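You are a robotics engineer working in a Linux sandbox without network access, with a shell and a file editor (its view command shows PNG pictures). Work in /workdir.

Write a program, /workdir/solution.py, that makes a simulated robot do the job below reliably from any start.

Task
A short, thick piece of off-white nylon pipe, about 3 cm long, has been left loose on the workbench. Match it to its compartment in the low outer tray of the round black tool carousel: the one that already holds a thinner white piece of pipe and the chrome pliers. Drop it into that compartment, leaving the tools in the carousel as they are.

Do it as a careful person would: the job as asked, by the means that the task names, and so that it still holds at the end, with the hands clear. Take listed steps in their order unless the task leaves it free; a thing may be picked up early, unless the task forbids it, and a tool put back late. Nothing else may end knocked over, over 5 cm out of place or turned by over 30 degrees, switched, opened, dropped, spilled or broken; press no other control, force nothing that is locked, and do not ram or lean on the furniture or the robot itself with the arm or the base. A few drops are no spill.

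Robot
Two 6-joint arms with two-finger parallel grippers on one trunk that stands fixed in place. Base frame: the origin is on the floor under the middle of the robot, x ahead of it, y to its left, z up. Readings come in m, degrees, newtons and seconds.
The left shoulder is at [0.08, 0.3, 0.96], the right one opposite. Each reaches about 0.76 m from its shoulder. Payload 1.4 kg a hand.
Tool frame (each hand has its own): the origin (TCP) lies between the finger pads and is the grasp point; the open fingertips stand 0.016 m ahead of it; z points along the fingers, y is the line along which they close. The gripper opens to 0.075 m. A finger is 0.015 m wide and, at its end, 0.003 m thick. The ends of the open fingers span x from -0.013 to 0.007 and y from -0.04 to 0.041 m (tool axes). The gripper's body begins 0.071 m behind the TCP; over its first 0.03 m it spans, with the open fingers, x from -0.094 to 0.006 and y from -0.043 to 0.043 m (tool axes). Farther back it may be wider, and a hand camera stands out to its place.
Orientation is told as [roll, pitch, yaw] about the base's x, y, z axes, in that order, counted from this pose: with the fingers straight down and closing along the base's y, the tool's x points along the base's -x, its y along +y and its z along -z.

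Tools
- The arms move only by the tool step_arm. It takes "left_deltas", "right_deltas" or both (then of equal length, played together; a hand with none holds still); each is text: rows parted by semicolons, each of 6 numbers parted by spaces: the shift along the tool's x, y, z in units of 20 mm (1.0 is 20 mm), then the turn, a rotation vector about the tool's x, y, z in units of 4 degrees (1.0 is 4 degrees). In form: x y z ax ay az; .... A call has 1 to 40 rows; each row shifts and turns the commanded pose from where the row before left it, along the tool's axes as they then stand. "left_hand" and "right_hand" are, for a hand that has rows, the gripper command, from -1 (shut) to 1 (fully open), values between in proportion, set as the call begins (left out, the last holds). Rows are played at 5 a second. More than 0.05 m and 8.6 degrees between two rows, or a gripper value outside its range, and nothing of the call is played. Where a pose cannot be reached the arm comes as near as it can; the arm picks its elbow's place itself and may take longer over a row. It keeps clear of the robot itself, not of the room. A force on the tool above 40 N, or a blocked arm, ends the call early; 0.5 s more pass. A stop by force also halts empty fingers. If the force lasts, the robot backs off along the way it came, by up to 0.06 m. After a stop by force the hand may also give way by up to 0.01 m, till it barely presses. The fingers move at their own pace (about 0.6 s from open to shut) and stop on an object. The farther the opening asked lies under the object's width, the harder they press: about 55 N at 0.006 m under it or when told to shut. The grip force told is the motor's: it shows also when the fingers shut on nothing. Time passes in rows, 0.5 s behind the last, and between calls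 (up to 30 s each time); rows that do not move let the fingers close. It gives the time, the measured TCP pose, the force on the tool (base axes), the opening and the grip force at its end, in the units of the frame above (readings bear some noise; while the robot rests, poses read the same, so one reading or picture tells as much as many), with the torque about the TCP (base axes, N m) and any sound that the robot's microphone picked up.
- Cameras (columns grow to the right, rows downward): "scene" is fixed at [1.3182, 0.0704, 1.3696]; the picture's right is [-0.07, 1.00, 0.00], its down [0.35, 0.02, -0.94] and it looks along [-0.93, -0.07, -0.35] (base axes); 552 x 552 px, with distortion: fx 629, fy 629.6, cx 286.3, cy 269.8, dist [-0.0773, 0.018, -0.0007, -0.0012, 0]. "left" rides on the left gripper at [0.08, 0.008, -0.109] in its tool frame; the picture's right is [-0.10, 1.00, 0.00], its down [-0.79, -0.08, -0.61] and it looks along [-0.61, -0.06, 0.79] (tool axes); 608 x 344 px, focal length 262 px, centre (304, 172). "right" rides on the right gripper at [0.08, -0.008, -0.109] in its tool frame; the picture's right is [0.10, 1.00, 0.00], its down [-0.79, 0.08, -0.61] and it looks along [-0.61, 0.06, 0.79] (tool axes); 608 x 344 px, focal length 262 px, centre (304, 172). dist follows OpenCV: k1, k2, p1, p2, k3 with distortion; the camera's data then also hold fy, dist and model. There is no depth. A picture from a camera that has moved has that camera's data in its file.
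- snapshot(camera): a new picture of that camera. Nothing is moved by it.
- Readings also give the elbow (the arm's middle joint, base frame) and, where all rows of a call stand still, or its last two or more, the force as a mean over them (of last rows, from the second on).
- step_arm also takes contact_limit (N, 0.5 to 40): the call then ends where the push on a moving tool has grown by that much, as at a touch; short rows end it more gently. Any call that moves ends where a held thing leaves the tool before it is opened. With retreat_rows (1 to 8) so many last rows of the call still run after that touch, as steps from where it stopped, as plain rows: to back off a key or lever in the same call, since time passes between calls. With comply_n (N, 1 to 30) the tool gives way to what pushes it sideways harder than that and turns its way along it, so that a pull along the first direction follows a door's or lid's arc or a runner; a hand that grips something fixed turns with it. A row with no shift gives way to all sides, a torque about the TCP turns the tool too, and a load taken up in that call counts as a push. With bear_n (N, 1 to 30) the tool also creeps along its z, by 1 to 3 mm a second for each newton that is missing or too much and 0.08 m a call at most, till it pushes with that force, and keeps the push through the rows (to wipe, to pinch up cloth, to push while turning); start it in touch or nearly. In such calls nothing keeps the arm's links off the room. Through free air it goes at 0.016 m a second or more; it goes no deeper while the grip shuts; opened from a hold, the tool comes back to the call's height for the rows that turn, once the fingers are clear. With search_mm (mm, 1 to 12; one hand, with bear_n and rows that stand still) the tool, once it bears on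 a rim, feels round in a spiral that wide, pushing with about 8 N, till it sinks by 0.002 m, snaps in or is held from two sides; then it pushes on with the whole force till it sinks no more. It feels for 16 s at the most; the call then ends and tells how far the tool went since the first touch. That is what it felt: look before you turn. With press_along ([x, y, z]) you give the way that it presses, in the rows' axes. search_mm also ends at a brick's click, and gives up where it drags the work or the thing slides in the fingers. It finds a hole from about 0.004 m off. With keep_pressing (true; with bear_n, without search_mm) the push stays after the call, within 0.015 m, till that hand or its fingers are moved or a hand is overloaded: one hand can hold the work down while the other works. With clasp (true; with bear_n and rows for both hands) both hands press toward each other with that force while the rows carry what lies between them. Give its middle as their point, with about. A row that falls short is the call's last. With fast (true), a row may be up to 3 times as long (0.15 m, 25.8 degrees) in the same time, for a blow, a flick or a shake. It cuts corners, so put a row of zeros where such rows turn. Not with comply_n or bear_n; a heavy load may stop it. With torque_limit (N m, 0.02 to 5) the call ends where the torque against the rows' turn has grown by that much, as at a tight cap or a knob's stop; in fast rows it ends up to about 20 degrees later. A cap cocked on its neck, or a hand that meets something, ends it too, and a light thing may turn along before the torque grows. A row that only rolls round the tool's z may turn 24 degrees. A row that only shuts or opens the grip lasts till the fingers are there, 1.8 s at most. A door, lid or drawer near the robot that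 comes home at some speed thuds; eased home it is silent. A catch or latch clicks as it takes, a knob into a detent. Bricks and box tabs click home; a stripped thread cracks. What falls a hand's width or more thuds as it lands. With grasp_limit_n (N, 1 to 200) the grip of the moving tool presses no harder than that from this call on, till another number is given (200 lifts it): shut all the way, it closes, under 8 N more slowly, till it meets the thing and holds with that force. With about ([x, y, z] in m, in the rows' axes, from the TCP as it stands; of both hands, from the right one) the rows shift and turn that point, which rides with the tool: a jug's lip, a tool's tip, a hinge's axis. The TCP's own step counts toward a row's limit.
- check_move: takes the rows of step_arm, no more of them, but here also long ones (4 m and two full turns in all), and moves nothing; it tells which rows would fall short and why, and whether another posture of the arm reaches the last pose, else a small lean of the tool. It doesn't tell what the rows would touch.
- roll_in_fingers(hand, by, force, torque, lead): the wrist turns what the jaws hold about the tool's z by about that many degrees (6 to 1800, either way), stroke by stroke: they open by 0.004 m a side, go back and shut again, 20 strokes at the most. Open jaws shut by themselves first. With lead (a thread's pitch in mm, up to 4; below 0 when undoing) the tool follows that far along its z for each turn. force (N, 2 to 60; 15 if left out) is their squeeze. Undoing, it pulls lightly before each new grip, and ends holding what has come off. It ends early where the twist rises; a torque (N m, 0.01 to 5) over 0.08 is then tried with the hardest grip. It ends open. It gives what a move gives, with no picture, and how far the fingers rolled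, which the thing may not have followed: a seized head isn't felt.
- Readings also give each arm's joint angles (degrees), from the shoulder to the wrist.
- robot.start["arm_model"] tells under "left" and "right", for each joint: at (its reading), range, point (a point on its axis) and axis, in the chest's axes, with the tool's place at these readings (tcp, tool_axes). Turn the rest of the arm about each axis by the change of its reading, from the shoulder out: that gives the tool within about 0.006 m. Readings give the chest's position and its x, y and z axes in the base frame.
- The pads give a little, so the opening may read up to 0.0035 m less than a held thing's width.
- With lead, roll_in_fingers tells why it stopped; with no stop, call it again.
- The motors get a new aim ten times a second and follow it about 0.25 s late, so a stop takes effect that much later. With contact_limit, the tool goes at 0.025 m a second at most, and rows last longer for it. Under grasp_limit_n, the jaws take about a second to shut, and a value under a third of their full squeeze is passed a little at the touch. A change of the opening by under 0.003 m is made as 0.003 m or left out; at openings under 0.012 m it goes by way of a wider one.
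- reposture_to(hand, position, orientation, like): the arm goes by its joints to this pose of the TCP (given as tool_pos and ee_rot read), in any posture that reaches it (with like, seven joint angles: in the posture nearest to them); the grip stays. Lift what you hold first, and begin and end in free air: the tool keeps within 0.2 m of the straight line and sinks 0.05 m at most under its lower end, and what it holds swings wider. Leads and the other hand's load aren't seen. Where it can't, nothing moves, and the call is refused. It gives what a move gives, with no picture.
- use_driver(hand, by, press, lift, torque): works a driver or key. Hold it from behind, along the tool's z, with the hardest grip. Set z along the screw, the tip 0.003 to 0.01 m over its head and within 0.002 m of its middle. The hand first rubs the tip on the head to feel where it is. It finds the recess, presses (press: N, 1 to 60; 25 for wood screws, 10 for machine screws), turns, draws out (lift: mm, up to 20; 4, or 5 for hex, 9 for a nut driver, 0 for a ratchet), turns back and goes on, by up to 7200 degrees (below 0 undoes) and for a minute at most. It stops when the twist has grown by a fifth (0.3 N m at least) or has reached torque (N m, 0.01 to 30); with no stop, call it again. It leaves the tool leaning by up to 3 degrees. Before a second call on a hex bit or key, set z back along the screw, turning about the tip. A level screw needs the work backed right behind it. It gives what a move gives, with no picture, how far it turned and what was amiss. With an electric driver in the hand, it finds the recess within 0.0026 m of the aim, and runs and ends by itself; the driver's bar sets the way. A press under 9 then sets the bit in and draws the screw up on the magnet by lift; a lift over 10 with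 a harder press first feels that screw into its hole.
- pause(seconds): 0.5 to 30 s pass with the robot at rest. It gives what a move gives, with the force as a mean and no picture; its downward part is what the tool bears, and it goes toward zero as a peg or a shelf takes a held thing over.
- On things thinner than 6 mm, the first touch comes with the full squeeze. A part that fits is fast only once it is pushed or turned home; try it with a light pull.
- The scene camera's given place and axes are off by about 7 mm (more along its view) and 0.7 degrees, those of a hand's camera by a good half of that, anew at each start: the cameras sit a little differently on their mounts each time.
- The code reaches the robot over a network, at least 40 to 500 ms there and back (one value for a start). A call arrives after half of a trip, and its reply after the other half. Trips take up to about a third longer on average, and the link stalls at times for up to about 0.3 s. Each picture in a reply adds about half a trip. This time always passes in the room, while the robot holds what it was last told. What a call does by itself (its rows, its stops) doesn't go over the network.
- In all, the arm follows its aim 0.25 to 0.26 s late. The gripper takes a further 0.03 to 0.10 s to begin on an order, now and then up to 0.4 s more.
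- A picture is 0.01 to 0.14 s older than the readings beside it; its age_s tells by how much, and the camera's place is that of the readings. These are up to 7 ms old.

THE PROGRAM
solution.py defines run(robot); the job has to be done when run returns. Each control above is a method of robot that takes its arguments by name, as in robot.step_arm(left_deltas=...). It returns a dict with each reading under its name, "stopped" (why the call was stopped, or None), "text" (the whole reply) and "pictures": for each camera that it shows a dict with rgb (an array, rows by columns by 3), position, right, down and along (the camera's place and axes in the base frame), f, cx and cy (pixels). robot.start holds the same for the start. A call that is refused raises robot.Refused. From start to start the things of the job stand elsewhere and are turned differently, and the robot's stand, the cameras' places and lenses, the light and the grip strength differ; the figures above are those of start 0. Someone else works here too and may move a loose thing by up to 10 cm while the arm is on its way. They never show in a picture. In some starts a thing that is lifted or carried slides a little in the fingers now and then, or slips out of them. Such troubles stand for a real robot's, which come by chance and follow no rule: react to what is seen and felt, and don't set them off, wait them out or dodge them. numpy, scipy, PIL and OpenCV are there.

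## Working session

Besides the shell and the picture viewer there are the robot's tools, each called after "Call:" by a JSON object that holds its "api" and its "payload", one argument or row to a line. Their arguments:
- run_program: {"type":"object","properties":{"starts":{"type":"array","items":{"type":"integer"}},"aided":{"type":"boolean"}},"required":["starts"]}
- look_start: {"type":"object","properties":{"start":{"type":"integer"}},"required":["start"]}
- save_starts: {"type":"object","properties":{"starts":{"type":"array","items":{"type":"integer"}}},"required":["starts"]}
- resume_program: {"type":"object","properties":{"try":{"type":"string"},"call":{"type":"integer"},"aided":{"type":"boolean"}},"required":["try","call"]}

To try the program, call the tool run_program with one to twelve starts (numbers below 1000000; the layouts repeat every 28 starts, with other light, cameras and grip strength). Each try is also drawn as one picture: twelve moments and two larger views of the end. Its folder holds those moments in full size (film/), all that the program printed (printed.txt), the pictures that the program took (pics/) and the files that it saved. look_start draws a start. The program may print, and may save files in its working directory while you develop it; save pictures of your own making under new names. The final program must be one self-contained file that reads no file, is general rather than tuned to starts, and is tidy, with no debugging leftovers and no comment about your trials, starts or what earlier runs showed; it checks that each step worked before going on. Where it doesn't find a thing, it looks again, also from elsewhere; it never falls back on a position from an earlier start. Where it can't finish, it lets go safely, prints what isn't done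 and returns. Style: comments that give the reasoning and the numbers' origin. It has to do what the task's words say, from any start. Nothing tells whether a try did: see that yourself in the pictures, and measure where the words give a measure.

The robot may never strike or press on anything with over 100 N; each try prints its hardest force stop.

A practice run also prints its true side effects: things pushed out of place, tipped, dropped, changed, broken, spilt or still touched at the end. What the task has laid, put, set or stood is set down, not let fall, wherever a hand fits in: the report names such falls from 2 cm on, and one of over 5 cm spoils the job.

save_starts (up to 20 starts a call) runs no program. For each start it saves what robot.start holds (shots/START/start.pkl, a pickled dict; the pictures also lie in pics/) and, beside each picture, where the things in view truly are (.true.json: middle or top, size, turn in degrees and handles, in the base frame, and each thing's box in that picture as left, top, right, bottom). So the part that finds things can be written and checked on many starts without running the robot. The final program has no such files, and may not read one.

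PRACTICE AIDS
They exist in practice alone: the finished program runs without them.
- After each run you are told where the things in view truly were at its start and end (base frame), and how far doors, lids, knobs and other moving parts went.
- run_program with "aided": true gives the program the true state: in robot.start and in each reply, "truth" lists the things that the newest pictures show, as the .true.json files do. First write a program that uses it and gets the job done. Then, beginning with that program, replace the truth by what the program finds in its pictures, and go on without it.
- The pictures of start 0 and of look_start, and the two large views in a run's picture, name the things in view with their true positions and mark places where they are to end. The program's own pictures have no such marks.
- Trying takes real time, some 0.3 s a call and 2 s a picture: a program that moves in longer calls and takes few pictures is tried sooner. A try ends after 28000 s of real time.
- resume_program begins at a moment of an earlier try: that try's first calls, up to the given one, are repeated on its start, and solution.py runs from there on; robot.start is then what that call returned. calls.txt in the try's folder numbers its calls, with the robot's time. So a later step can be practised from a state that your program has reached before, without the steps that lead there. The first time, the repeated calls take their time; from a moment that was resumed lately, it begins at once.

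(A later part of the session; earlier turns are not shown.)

View /workdir/w/z.png

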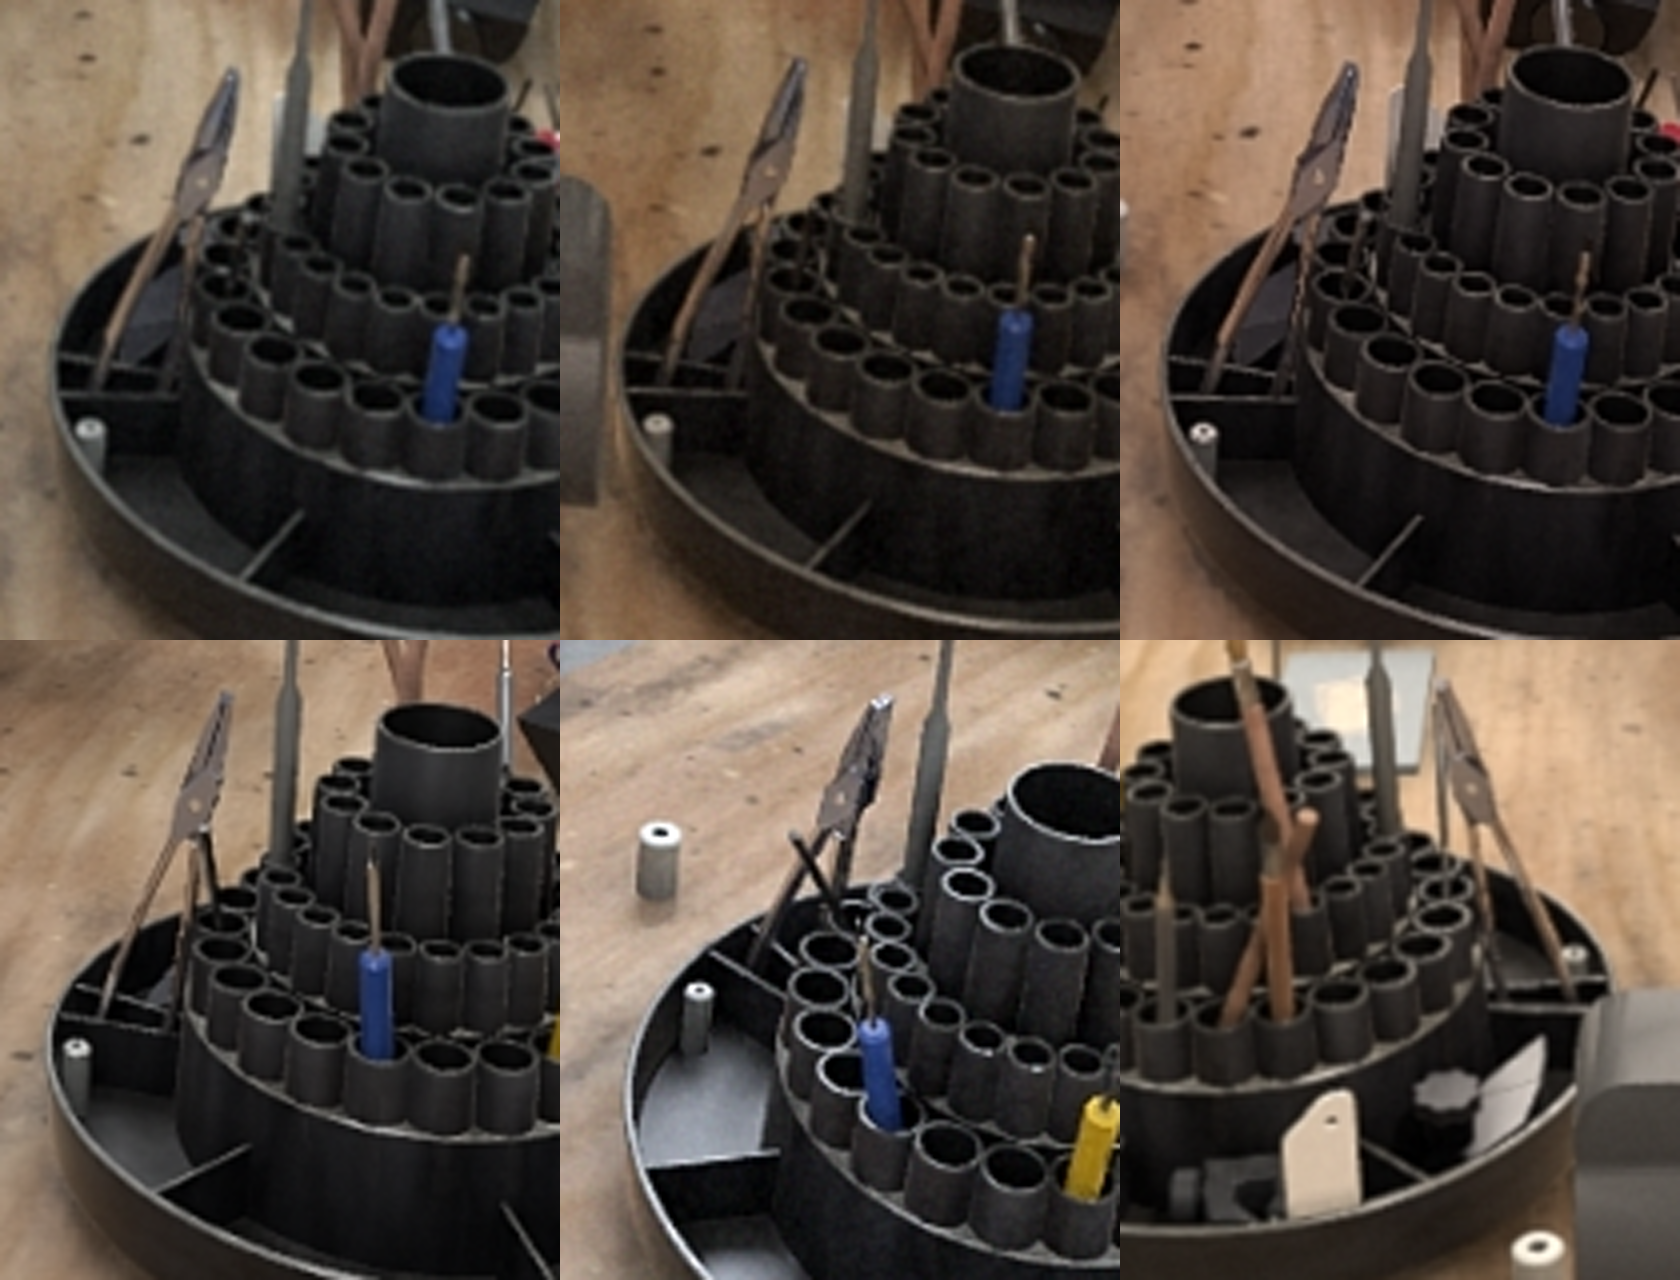

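View /workdir/runs/003_start26/pics/000_scene.png

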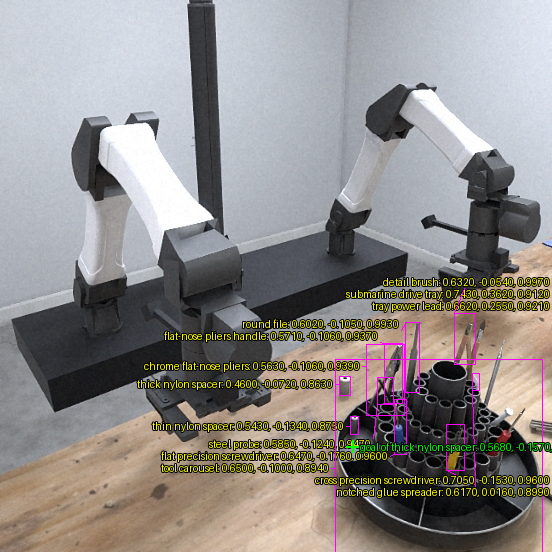

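```bash
cd /workdir; python3 -c "
import pickle,cv2,numpy as np,json
ims=[]
for i in [1,3,10,16,17,26]:
    s=pickle.load(open(f'shots/{i}/start.pkl','rb'))
    ims.append(np.hstack([s['pictures'][c]['rgb'][:,:,::-1] for c in ('right','left')]))
cv2.imwrite('w/z.png',np.vstack(ims[:2]+ims[3:]))
"
```

```text
(no output)
```

View /workdir/w/z.png

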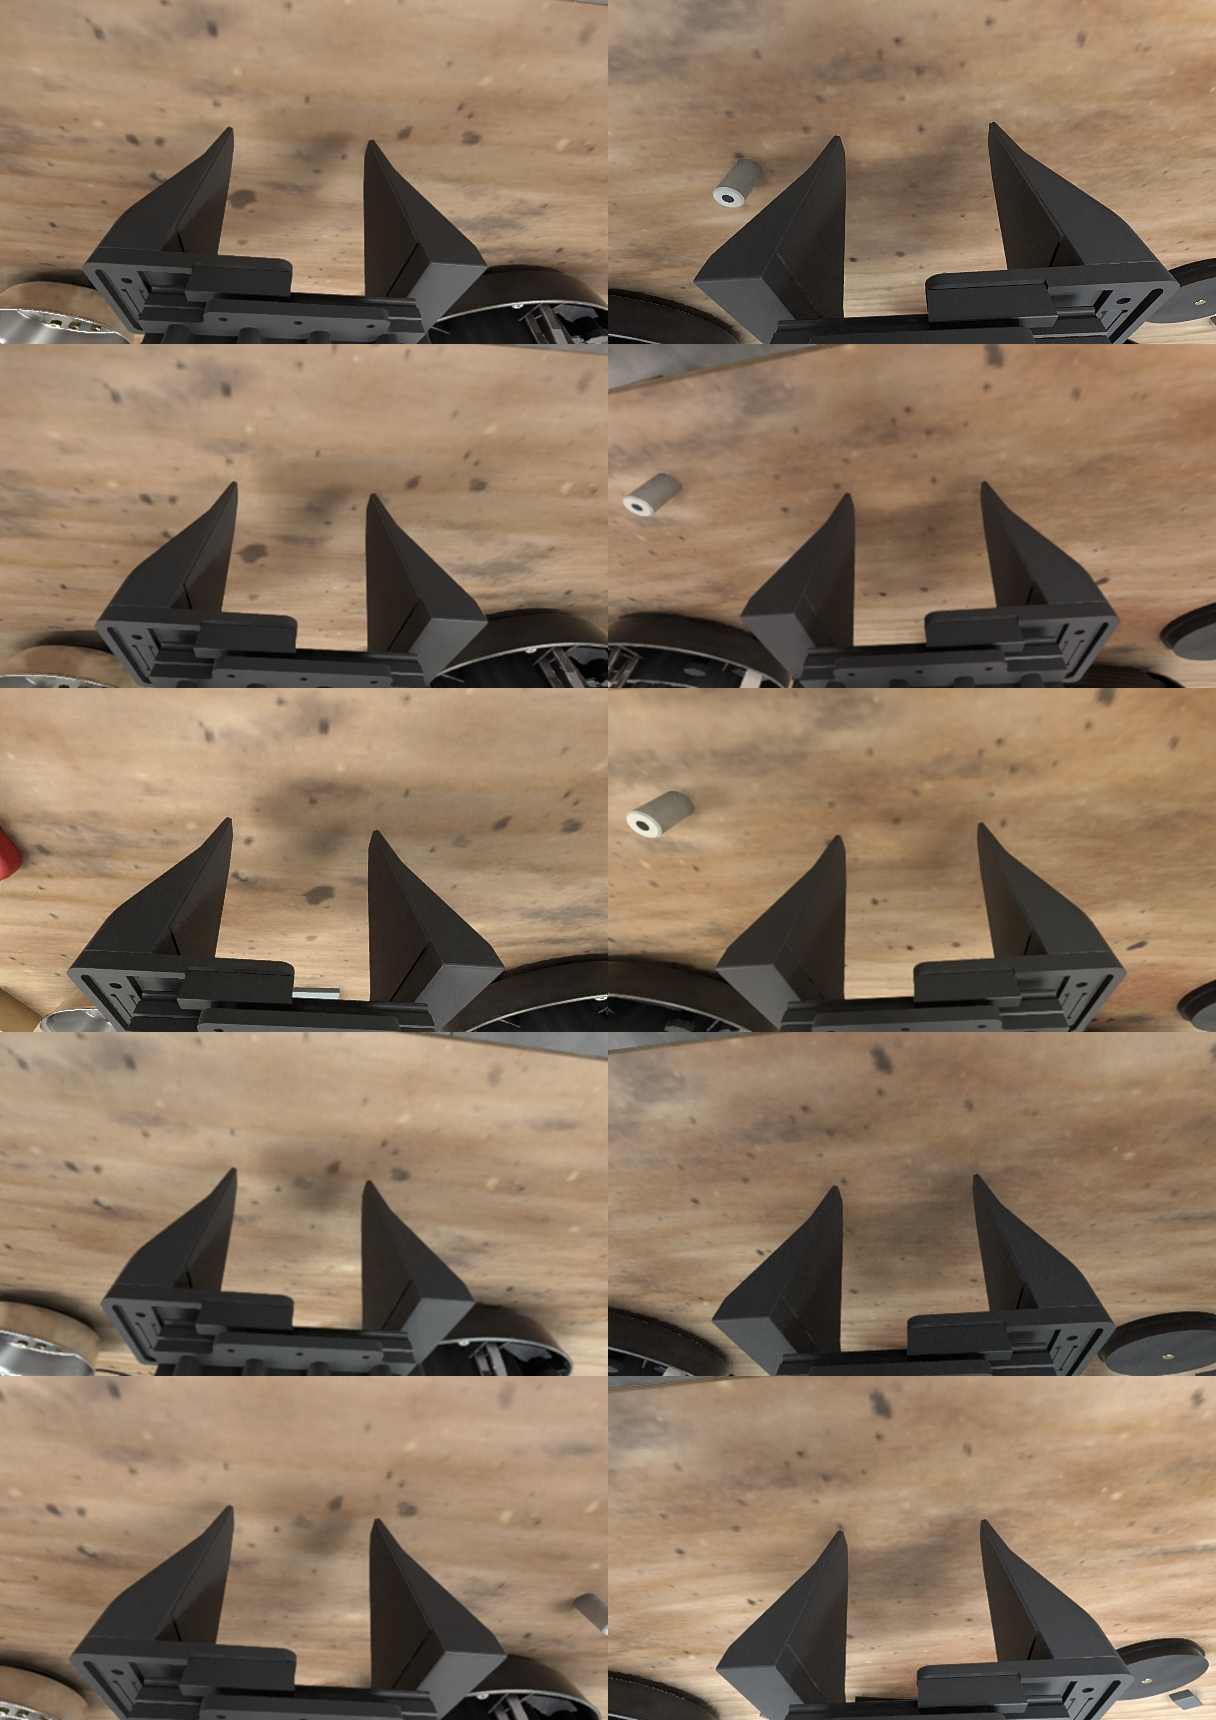

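```bash
cd /workdir; cat > w/base.py <<'EOF'
import numpy as np, cv2, pickle
from scipy.spatial.transform import Rotation as Rot
R0=np.diag([-1.,1,-1])
def rot_of(rpy): return Rot.from_euler('xyz',rpy,degrees=True).as_matrix()@R0
def rpy_of(R): return Rot.from_matrix(R@R0).as_euler('xyz',degrees=True)
def lean(pitch,yaw): return rot_of([0,-pitch,yaw])
def read_pose(r,h): return np.array(r[h+'_tool_pos'],float),rot_of(r[h+'_ee_rot'])
def rows_between(p0,R0_,p1,R1,step=0.02,turn=5.,n=None):
    rv=Rot.from_matrix(R0_.T@R1).as_rotvec()
    n=n or max(1,int(np.ceil(max(np.linalg.norm(p1-p0)/step,np.degrees(np.linalg.norm(rv))/turn))))
    rows=[];R=R0_
    for i in range(n):
        rows.append(np.r_[R.T@(p1-p0)/n/0.02,np.degrees(rv)/n/4]);R=R@Rot.from_rotvec(rv/n).as_matrix()
    return rows
def text(rows): return '; '.join(' '.join('%.4f'%v for v in r) for r in rows)
def fk(m,q,chest=(0,0,0.96)):
    R=np.eye(3);t=np.zeros(3)
    for a0,a,p,ax in zip(m['at'],q,m['point'],m['axis']):
        ax=np.array(ax);p=np.array(p)
        if not ax.any(): continue
        Q=Rot.from_rotvec(ax/np.linalg.norm(ax)*np.radians(a-a0)).as_matrix()
        t=t+R@(p-Q@p);R=R@Q
    return R@m['tcp']+t+chest,R@np.array(m['tool_axes']).T
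EOF
cat > w/e1.py <<'EOF'
def run(robot):
    log=[robot.start]
    cmd={h:read_pose(robot.start,h) for h in ('left','right')}
    def go(h,p,pitch,yaw,**k):
        p=np.array(p,float);R=lean(pitch,yaw)
        rows=rows_between(*cmd[h],p,R)+[np.zeros(6)]*2
        r=robot.step_arm(**{h+'_deltas':text(rows)},**k)
        cmd[h]=(p,R)
        print(h,p,pitch,yaw,'->',r[h+'_tool_pos'],r[h+'_ee_rot'],r[h+'_contact_force'],r[h+'_width'],r['stopped'],list(r['pictures']),r['time_s'],r[h+'_joint angles'])
        r['cmd']=(h,p,R)
        log.append(r);return r
    r=go('right',[0.40,-0.3,1.05],0,0)
    print(r['text'])
    go('right',[0.45,-0.22,1.15],25,25)
    go('right',[0.50,-0.20,1.10],25,30)
    go('right',[0.52,-0.20,1.05],35,40)
    go('right',[0.52,-0.21,1.00],45,40,right_hand=-0.55)
    go('right',[0.50,-0.22,0.94],45,40)
    go('right',[0.50,-0.22,1.05],45,40,right_hand=1)
    pickle.dump(log,open('log.pkl','wb'))
EOF
cat w/base.py w/e1.py > solution.py
```

```text
(no output)
```

Call:
{"api": "run_program", "payload": {
  "starts": [26],
  "aided": true
}}

```text
start 26: the program ran to its end; ended at 14 s after 7 calls; force stops 0; side effects: none; picture: runs/004_start26/film.png
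truly, at the start (base frame, m): thick nylon spacer middle [0.46, -0.072, 0.863], turned 136.0 degrees; carousel front pocket top [0.568, -0.157, 0.863], turned -145.0 degrees; thin nylon spacer middle [0.543, -0.134, 0.875], turned -90.0 degrees; chrome flat-nose pliers middle [0.563, -0.106, 0.939], turned -87.0 degrees; steel probe middle [0.585, -0.124, 0.947], turned 117.0 degrees; flat-nose pliers handle middle [0.571, -0.106, 0.937], turned to -0.0 degrees (shut 0.0, open 28.0); tray power lead middle [0.662, 0.255, 0.921], turned to 0.0 degrees (shut 0.0, open -25.0); flat precision screwdriver middle [0.647, -0.176, 0.96], turned 115.0 degrees; round file middle [0.602, -0.105, 0.993], turned 115.0 degrees; wedge gauge middle [0.569, -0.053, 0.882], turned -65.0 degrees; tool carousel middle [0.65, -0.1, 0.894], turned to 0.0 degrees (shut 0.0, open 360.0); cross precision screwdriver middle [0.705, -0.153, 0.96], turned 116.0 degrees; hull end cap middle [0.635, 0.55, 0.858], turned -90.0 degrees; submarine drive tray middle [0.743, 0.362, 0.912], turned -90.0 degrees; detail brush middle [0.632, -0.054, 0.997], turned 115.0 degrees; notched glue spreader middle [0.617, 0.016, 0.899], turned -163.0 degrees
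truly, at the end (base frame, m): thick nylon spacer middle [0.46, -0.072, 0.863], turned 136.0 degrees; carousel front pocket top [0.568, -0.157, 0.863], turned -145.0 degrees; steel probe middle [0.585, -0.124, 0.947], turned 117.0 degrees; chrome flat-nose pliers middle [0.563, -0.106, 0.939], turned -87.0 degrees; flat-nose pliers handle middle [0.571, -0.106, 0.937], turned to -0.0 degrees (shut 0.0, open 28.0); thin nylon spacer middle [0.543, -0.134, 0.875], turned -90.0 degrees; round file middle [0.602, -0.105, 0.993], turned 115.0 degrees; flat precision screwdriver middle [0.647, -0.176, 0.96], turned 115.0 degrees; detail brush middle [0.632, -0.054, 0.997], turned 115.0 degrees; tool carousel middle [0.65, -0.1, 0.894], turned to 0.0 degrees (shut 0.0, open 360.0); wedge gauge middle [0.569, -0.053, 0.882], turned -65.0 degrees; cross precision screwdriver middle [0.705, -0.153, 0.96], turned 116.0 degrees; wooden dowel middle [0.635, -0.025, 0.962], turned 114.0 degrees; flux brush middle [0.628, -0.016, 0.969], turned 115.0 degrees; steel scriber middle [0.663, -0.017, 0.961], turned 114.0 degrees; flat precision screwdriver middle [0.727, -0.092, 0.96], turned 115.0 degrees
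truly, parts that move: flat-nose pliers handle turns from 0 (shut) to 28 (open) degrees: -0 at the start, -0 to -0 on the way, -0 at the end; tray power lead turns from 0 (shut) to -25 (open) degrees: 0 at the start, 0 to 0 on the way, 0 at the end; tool carousel turns from 0 (shut) to 360 (open) degrees: 0 at the start, 0 to 0 on the way, 0 at the end
right [ 0.4  -0.3   1.05] 0 0 -> [0.4007, -0.2995, 1.0092] [-0.3, -1.2, 0.3] [-7.6, -0.4, -4.4] 0.0749 None [] 2.0 [0.2, 25.3, 0.0, 66.6, 86.9, 90.3, 0.0]
time_s: 2.0
left_tool_pos: [0.3961, 0.3028, 0.8875]
left_ee_rot: [0.4, 0.2, 0.0]
left_contact_force: [-0.5, 0.0, 0.1]
left_ft_torque: [0.02, 0.02, 0.01]
left_width: 0.0749
left_grasp_force: 0.0
left_joint angles: [-0.2, 26.6, 0.0, 92.9, 60.7, 90.4, -0.2]
left_elbow: [0.1979, 0.3011, 1.1959]
right_tool_pos: [0.4007, -0.2995, 1.0092]
right_ee_rot: [-0.3, -1.2, 0.3]
right_contact_force: [-7.6, -0.4, -4.4]
right_ft_torque: [-0.01, -0.08, 0.02]
right_width: 0.0749
right_grasp_force: 0.0
right_joint angles: [0.2, 25.3, 0.0, 66.6, 86.9, 90.3, 0.0]
right_elbow: [0.193, -0.2991, 1.1989]
right hand out of reach, approached as far as the arm can: row 7 (row 7: joint 4 at its end (1 is at the shoulder); short by 0.004 m and 0.0 degrees)
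right joints allow a turn about the tool's z of: [120.0, -120.0]
chest position: [0.0, 0.0, 0.96]
chest axes: [[1.0, 0.0, 0.0], [0.0, 1.0, 0.0], [0.0, 0.0, 1.0]]
right [ 0.45 -0.22  1.15] 25 25 -> [0.4492, -0.2217, 1.1108] [-0.6, -25.8, 24.7] [-5.2, -0.6, -4.8] 0.0749 None [] 4.6 [10.5, 24.0, 0.0, 44.6, 86.2, 84.4, -12.9]
right [ 0.5 -0.2  1.1] 25 30 -> [0.4954, -0.2021, 1.0614] [-0.2, -25.0, 29.3] [-5.9, -1.6, -4.8] 0.0749 None [] 6.4 [11.5, 32.8, 0.0, 43.4, 79.7, 82.7, -16.2]
right [ 0.52 -0.2   1.05] 35 40 -> [0.5183, -0.2003, 1.006] [0.1, -34.3, 39.8] [5.3, 1.0, 2.9] 0.0749 None [] 8.0 [8.6, 25.0, 0.0, 71.3, 53.5, 73.0, -26.5]
right [ 0.52 -0.21  1.  ] 45 40 -> [0.5197, -0.21, 0.9552] [0.1, -44.4, 39.9] [4.9, 0.5, 0.6] 0.0166 None [] 9.5 [5.1, 18.2, 0.0, 96.6, 26.5, 66.4, -26.5]
right [ 0.5  -0.22  0.94] 45 40 -> [0.4996, -0.2187, 0.8974] [0.2, -44.6, 39.6] [3.8, 0.4, 0.1] 0.0166 None [] 11.3 [4.0, 17.7, 0.0, 111.1, 12.6, 65.7, -27.0]
right [ 0.5  -0.22  1.05] 45 40 -> [0.4986, -0.2194, 1.0024] [0.4, -44.2, 39.7] [-0.5, 1.4, -2.3] 0.0746 None [] 13.5 [4.0, 12.6, 0.0, 92.7, 36.7, 65.7, -27.4]
```

View /workdir/runs/004_start26/film.png

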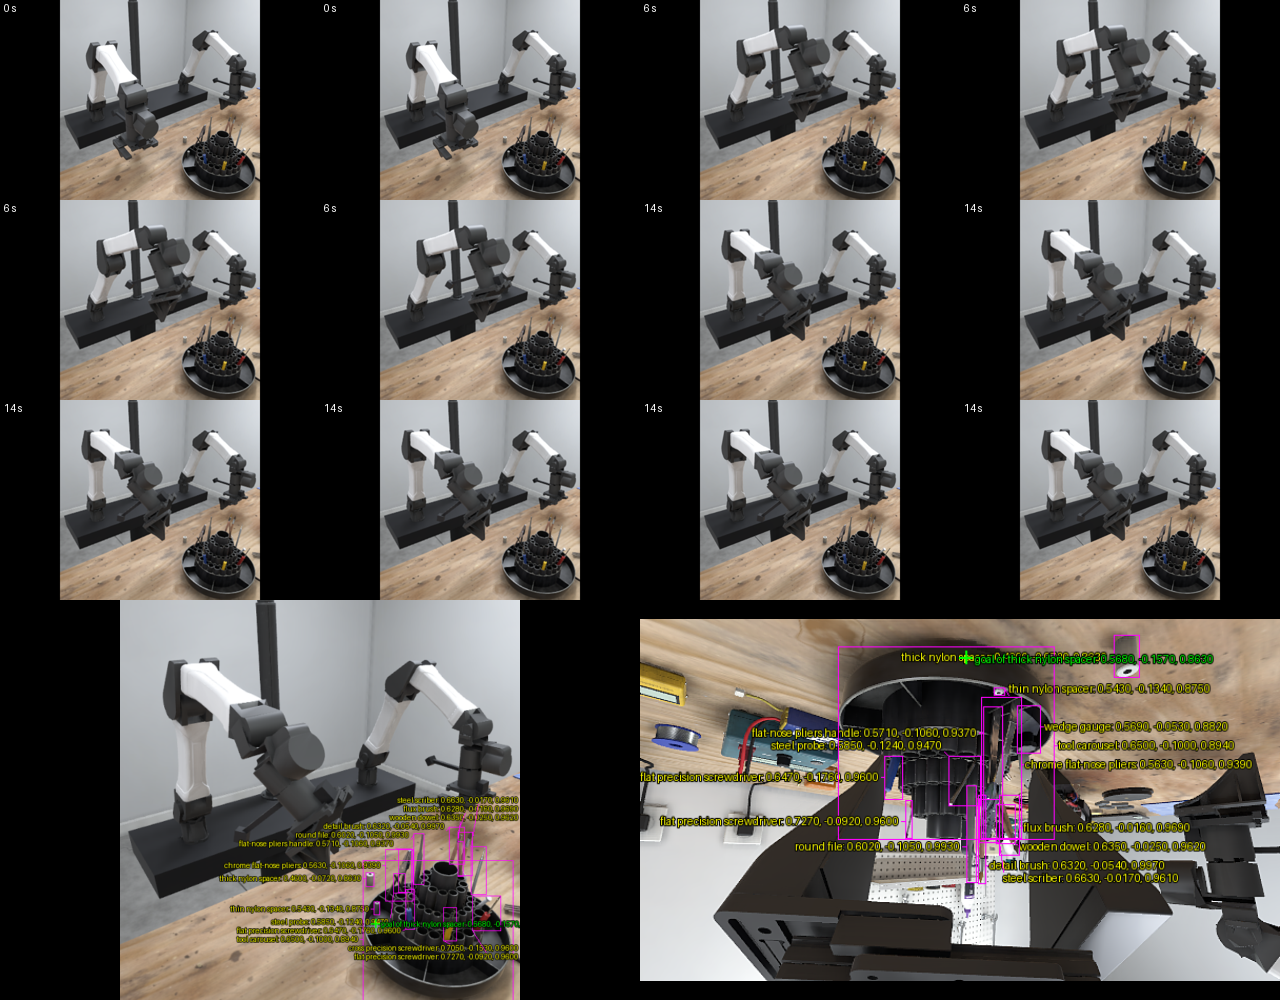

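```bash
cd /workdir; ls -R runs/004_start26; cat runs/004_start26/calls.txt | cut -c1-200
```

```text
runs/004_start26:
calls.txt
film
film.png
log.pkl
pics
printed.txt
solution.py

runs/004_start26/film:
00_0s.png
01_0s.png
02_6s.png
03_6s.png
04_6s.png
05_6s.png
06_14s.png
07_14s.png
08_14s.png
09_14s.png
10_14s.png
11_14s.png

runs/004_start26/pics:
000_left.json
000_left.png
000_right.json
000_right.png
000_scene.json
000_scene.png
1 2.0 s step_arm
2 4.6 s step_arm
3 6.4 s step_arm
4 8.0 s step_arm
5 9.5 s step_arm
6 11.3 s step_arm
7 13.5 s step_arm
```

```bash
cd /workdir; cat >> w/base.py <<'EOF'
class Kin:
    def __init__(s,m,chest=(0,0,0.96)):
        s.idx=[i for i,a in enumerate(m['axis']) if np.any(a)]
        s.q0=np.radians(np.array(m['at'])[s.idx]); s.rng=np.radians(np.array(m['range'])[s.idx])
        s.pt=np.array(m['point'])[s.idx]+chest; a=np.array(m['axis'])[s.idx]; s.ax=a/np.linalg.norm(a,axis=1)[:,None]
        s.tcp=np.array(m['tcp'])+chest; s.R=Rot.from_matrix(np.array(m['tool_axes']).T).as_matrix()
    def fk(s,q):
        R=np.eye(3);t=np.zeros(3);A=[];P=[]
        for d,p,ax in zip(q-s.q0,s.pt,s.ax):
            A.append(R@ax);P.append(R@p+t)
            Q=cv2.Rodrigues(ax*d)[0]; t=t+R@(p-Q@p);R=R@Q
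        p=R@s.tcp+t;A=np.array(A)
        return p,R@s.R,np.vstack([np.cross(A,p-np.array(P)).T,A.T])
    def ik(s,p,R,q=None,margin=0):
        q=s.q0.copy() if q is None else q.copy()
        W=np.array([1,1,1,.2,.2,.2])
        for i in range(40):
            p1,R1,J=s.fk(q)
            e=np.r_[p-p1,cv2.Rodrigues(R@R1.T)[0].ravel()]*W
            if np.linalg.norm(e)<2e-4: return q
            J=J*W[:,None]
            d=np.linalg.solve(J.T@J+1e-5*np.eye(6),J.T@e)
            d*=min(1,0.4/np.abs(d).max())
            q=np.clip(q+d,s.rng[:,0]+margin,s.rng[:,1]-margin)
        return None
EOF
cat > w/reach.py <<'EOF'
import sys; sys.path.insert(0,'w')
from base import *
import json
s=pickle.load(open('shots/0/start.pkl','rb'))
K={h:Kin(s['arm_model'][h]) for h in ('left','right')}
def minpitch(h,p,yaw,el=20):
    for pitch in range(0,70,2):
        q=K[h].ik(p,lean(pitch,yaw),margin=0.03)
        if q is not None and np.degrees(q[2])>el: return pitch
for i in range(28):
    t=[t for t in json.load(open(f'shots/{i}/pics/000_scene.true.json'))['things'] if t['name']=='thick nylon spacer'][0]
    p=np.array(t['centre']);p[2]=0.875
    o=[]
    for h in K:
        b=K[h].pt[0]; yaw=np.degrees(np.arctan2(*(p-b)[1::-1]))
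        o.append((h,round(yaw),minpitch(h,p,yaw)))
    print(i,p,o)
for cx in (.65,.7,.75):
  for cy in (0,-.05,-.1):
    a=np.radians(220);p=np.array([cx+.102*np.cos(a),cy+.102*np.sin(a),0.893])
    print(cx,cy,[minpitch('right',p,y) for y in (15,25,32,40,50)])
EOF
python3 w/reach.py
```

```text
0 [0.608 0.103 0.875] [('left', -20, 28), ('right', 36, 50)]
1 [0.422 0.197 0.875] [('left', -16, 0), ('right', 54, 36)]
2 [0.45  0.076 0.875] [('left', -30, 0), ('right', 44, 18)]
3 [0.377 0.126 0.875] [('left', -29, 0), ('right', 53, 16)]
4 [0.506 0.059 0.875] [('left', -28, 10), ('right', 39, 26)]
5 [0.496 0.047 0.875] [('left', -30, 10), ('right', 39, 22)]
6 [0.508 0.028 0.875] [('left', -31, 14), ('right', 36, 22)]
7 [0.514 0.04  0.875] [('left', -30, 14), ('right', 37, 24)]
8 [ 0.589 -0.055  0.875] [('left', -34, 40), ('right', 25, 28)]
9 [0.54  0.108 0.875] [('left', -22, 12), ('right', 40, 38)]
10 [ 0.418 -0.02   0.875] [('left', -42, 4), ('right', 38, 0)]
11 [ 0.461 -0.022  0.875] [('left', -39, 12), ('right', 35, 6)]
12 [0.523 0.114 0.875] [('left', -22, 8), ('right', 42, 36)]
13 [0.444 0.163 0.875] [('left', -20, 0), ('right', 50, 32)]
14 [0.609 0.18  0.875] [('left', -12, 24), ('right', 41, 66)]
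15 [ 0.57  -0.046  0.875] [('left', -34, 36), ('right', 26, 24)]
16 [0.378 0.162 0.875] [('left', -23, 0), ('right', 55, 22)]
17 [0.361 0.083 0.875] [('left', -36, 0), ('right', 52, 6)]
18 [0.449 0.098 0.875] [('left', -27, 0), ('right', 46, 22)]
19 [0.554 0.182 0.875] [('left', -13, 10), ('right', 44, 54)]
20 [0.604 0.19  0.875] [('left', -11, 22), ('right', 42, 66)]
21 [0.559 0.145 0.875] [('left', -17, 14), ('right', 42, 48)]
22 [0.536 0.185 0.875] [('left', -14, 6), ('right', 46, 50)]
23 [0.603 0.063 0.875] [('left', -24, 30), ('right', 34, 44)]
24 [0.456 0.063 0.875] [('left', -31, 0), ('right', 43, 18)]
25 [0.552 0.071 0.875] [('left', -25, 18), ('right', 37, 36)]
26 [ 0.46  -0.072  0.875] [('left', -43, 20), ('right', 30, 0)]
27 [0.656 0.073 0.875] [('left', -21, 40), ('right', 32, 58)]
0.65 0 [24, 24, 24, 26, 26]
0.65 -0.05 [20, 20, 20, 22, 22]
0.65 -0.1 [18, 18, 18, 18, 18]
0.7 0 [36, 34, 36, 36, 38]
0.7 -0.05 [32, 32, 32, 32, 34]
0.7 -0.1 [28, 28, 28, 30, 32]
0.75 0 [46, 46, 46, 48, 50]
0.75 -0.05 [42, 42, 42, 44, 48]
0.75 -0.1 [38, 40, 40, 42, 46]
```

```bash
cd /workdir; cat > w/e2.py <<'EOF'
def run(robot):
    log=[robot.start]
    cmd={h:read_pose(robot.start,h) for h in ('left','right')}
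    K={h:Kin(robot.start['arm_model'][h]) for h in cmd}
    def go(h,p,pitch,yaw,scene=False,**k):
        p=np.array(p,float);R=lean(pitch,yaw)
        if K[h].ik(p,R,margin=.05) is None: print('skip',h,p,pitch,yaw);return
        rows=rows_between(*cmd[h],p,R)+[np.zeros(6)]*2
        r=robot.step_arm(**{h+'_deltas':text(rows)},**k)
        cmd[h]=(p,R)
        print(h,p,pitch,yaw,'->',np.round((r[h+'_tool_pos']-p)*1000,1),r[h+'_ee_rot'],r[h+'_contact_force'],r[h+'_width'],r['stopped'],r['time_s'],'reach' in r['text'])
        s=robot.snapshot(camera=h)
        if len(log)==1: print(s.keys(),s['text'])
        r['pictures']=dict(s['pictures'])
        if scene: r['pictures'].update(robot.snapshot(camera='scene')['pictures'])
        r['cmd']=(h,p,R)
        log.append(r);return r
    go('right',[0.38,-0.3,0.97],5,0)
    go('right',[0.38,-0.25,1.05],20,20)
    go('right',[0.46,-0.22,1.10],25,30)
    go('right',[0.52,-0.20,1.05],25,35)
    go('right',[0.52,-0.20,1.00],30,40,True)
    go('right',[0.52,-0.21,0.96],40,40,True,right_hand=-0.55)
    go('right',[0.51,-0.21,0.91],45,40,True)
    go('right',[0.48,-0.21,0.95],25,30,right_hand=1)
    go('right',[0.40,-0.10,1.05],22,35)
    go('right',[0.40,0.02,1.05],25,45)
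    go('right',[0.40,0.02,0.97],25,45)
    go('right',[0.42,0.02,0.93],35,45)
    go('right',[0.42,0.02,0.91],45,45)
    go('right',[0.38,-0.1,0.95],15,10)
    go('right',[0.35,-0.3,1.0],15,0)
    go('left',[0.38,0.3,0.97],5,0)
    go('left',[0.38,0.25,1.05],20,-20)
    go('left',[0.46,0.2,1.10],25,-30)
    go('left',[0.50,0.15,1.03],25,-25)
    go('left',[0.50,0.15,0.96],25,-25)
    go('left',[0.53,0.15,0.92],30,-20,True)
    go('left',[0.45,0.1,0.95],15,-30)
    go('left',[0.40,0.0,1.03],20,-40)
    go('left',[0.42,0.0,0.93],30,-40,True,left_hand=-1)
    pickle.dump(log,open('log.pkl','wb'))
EOF
cat w/base.py w/e2.py > solution.py
```

```text
(no output)
```

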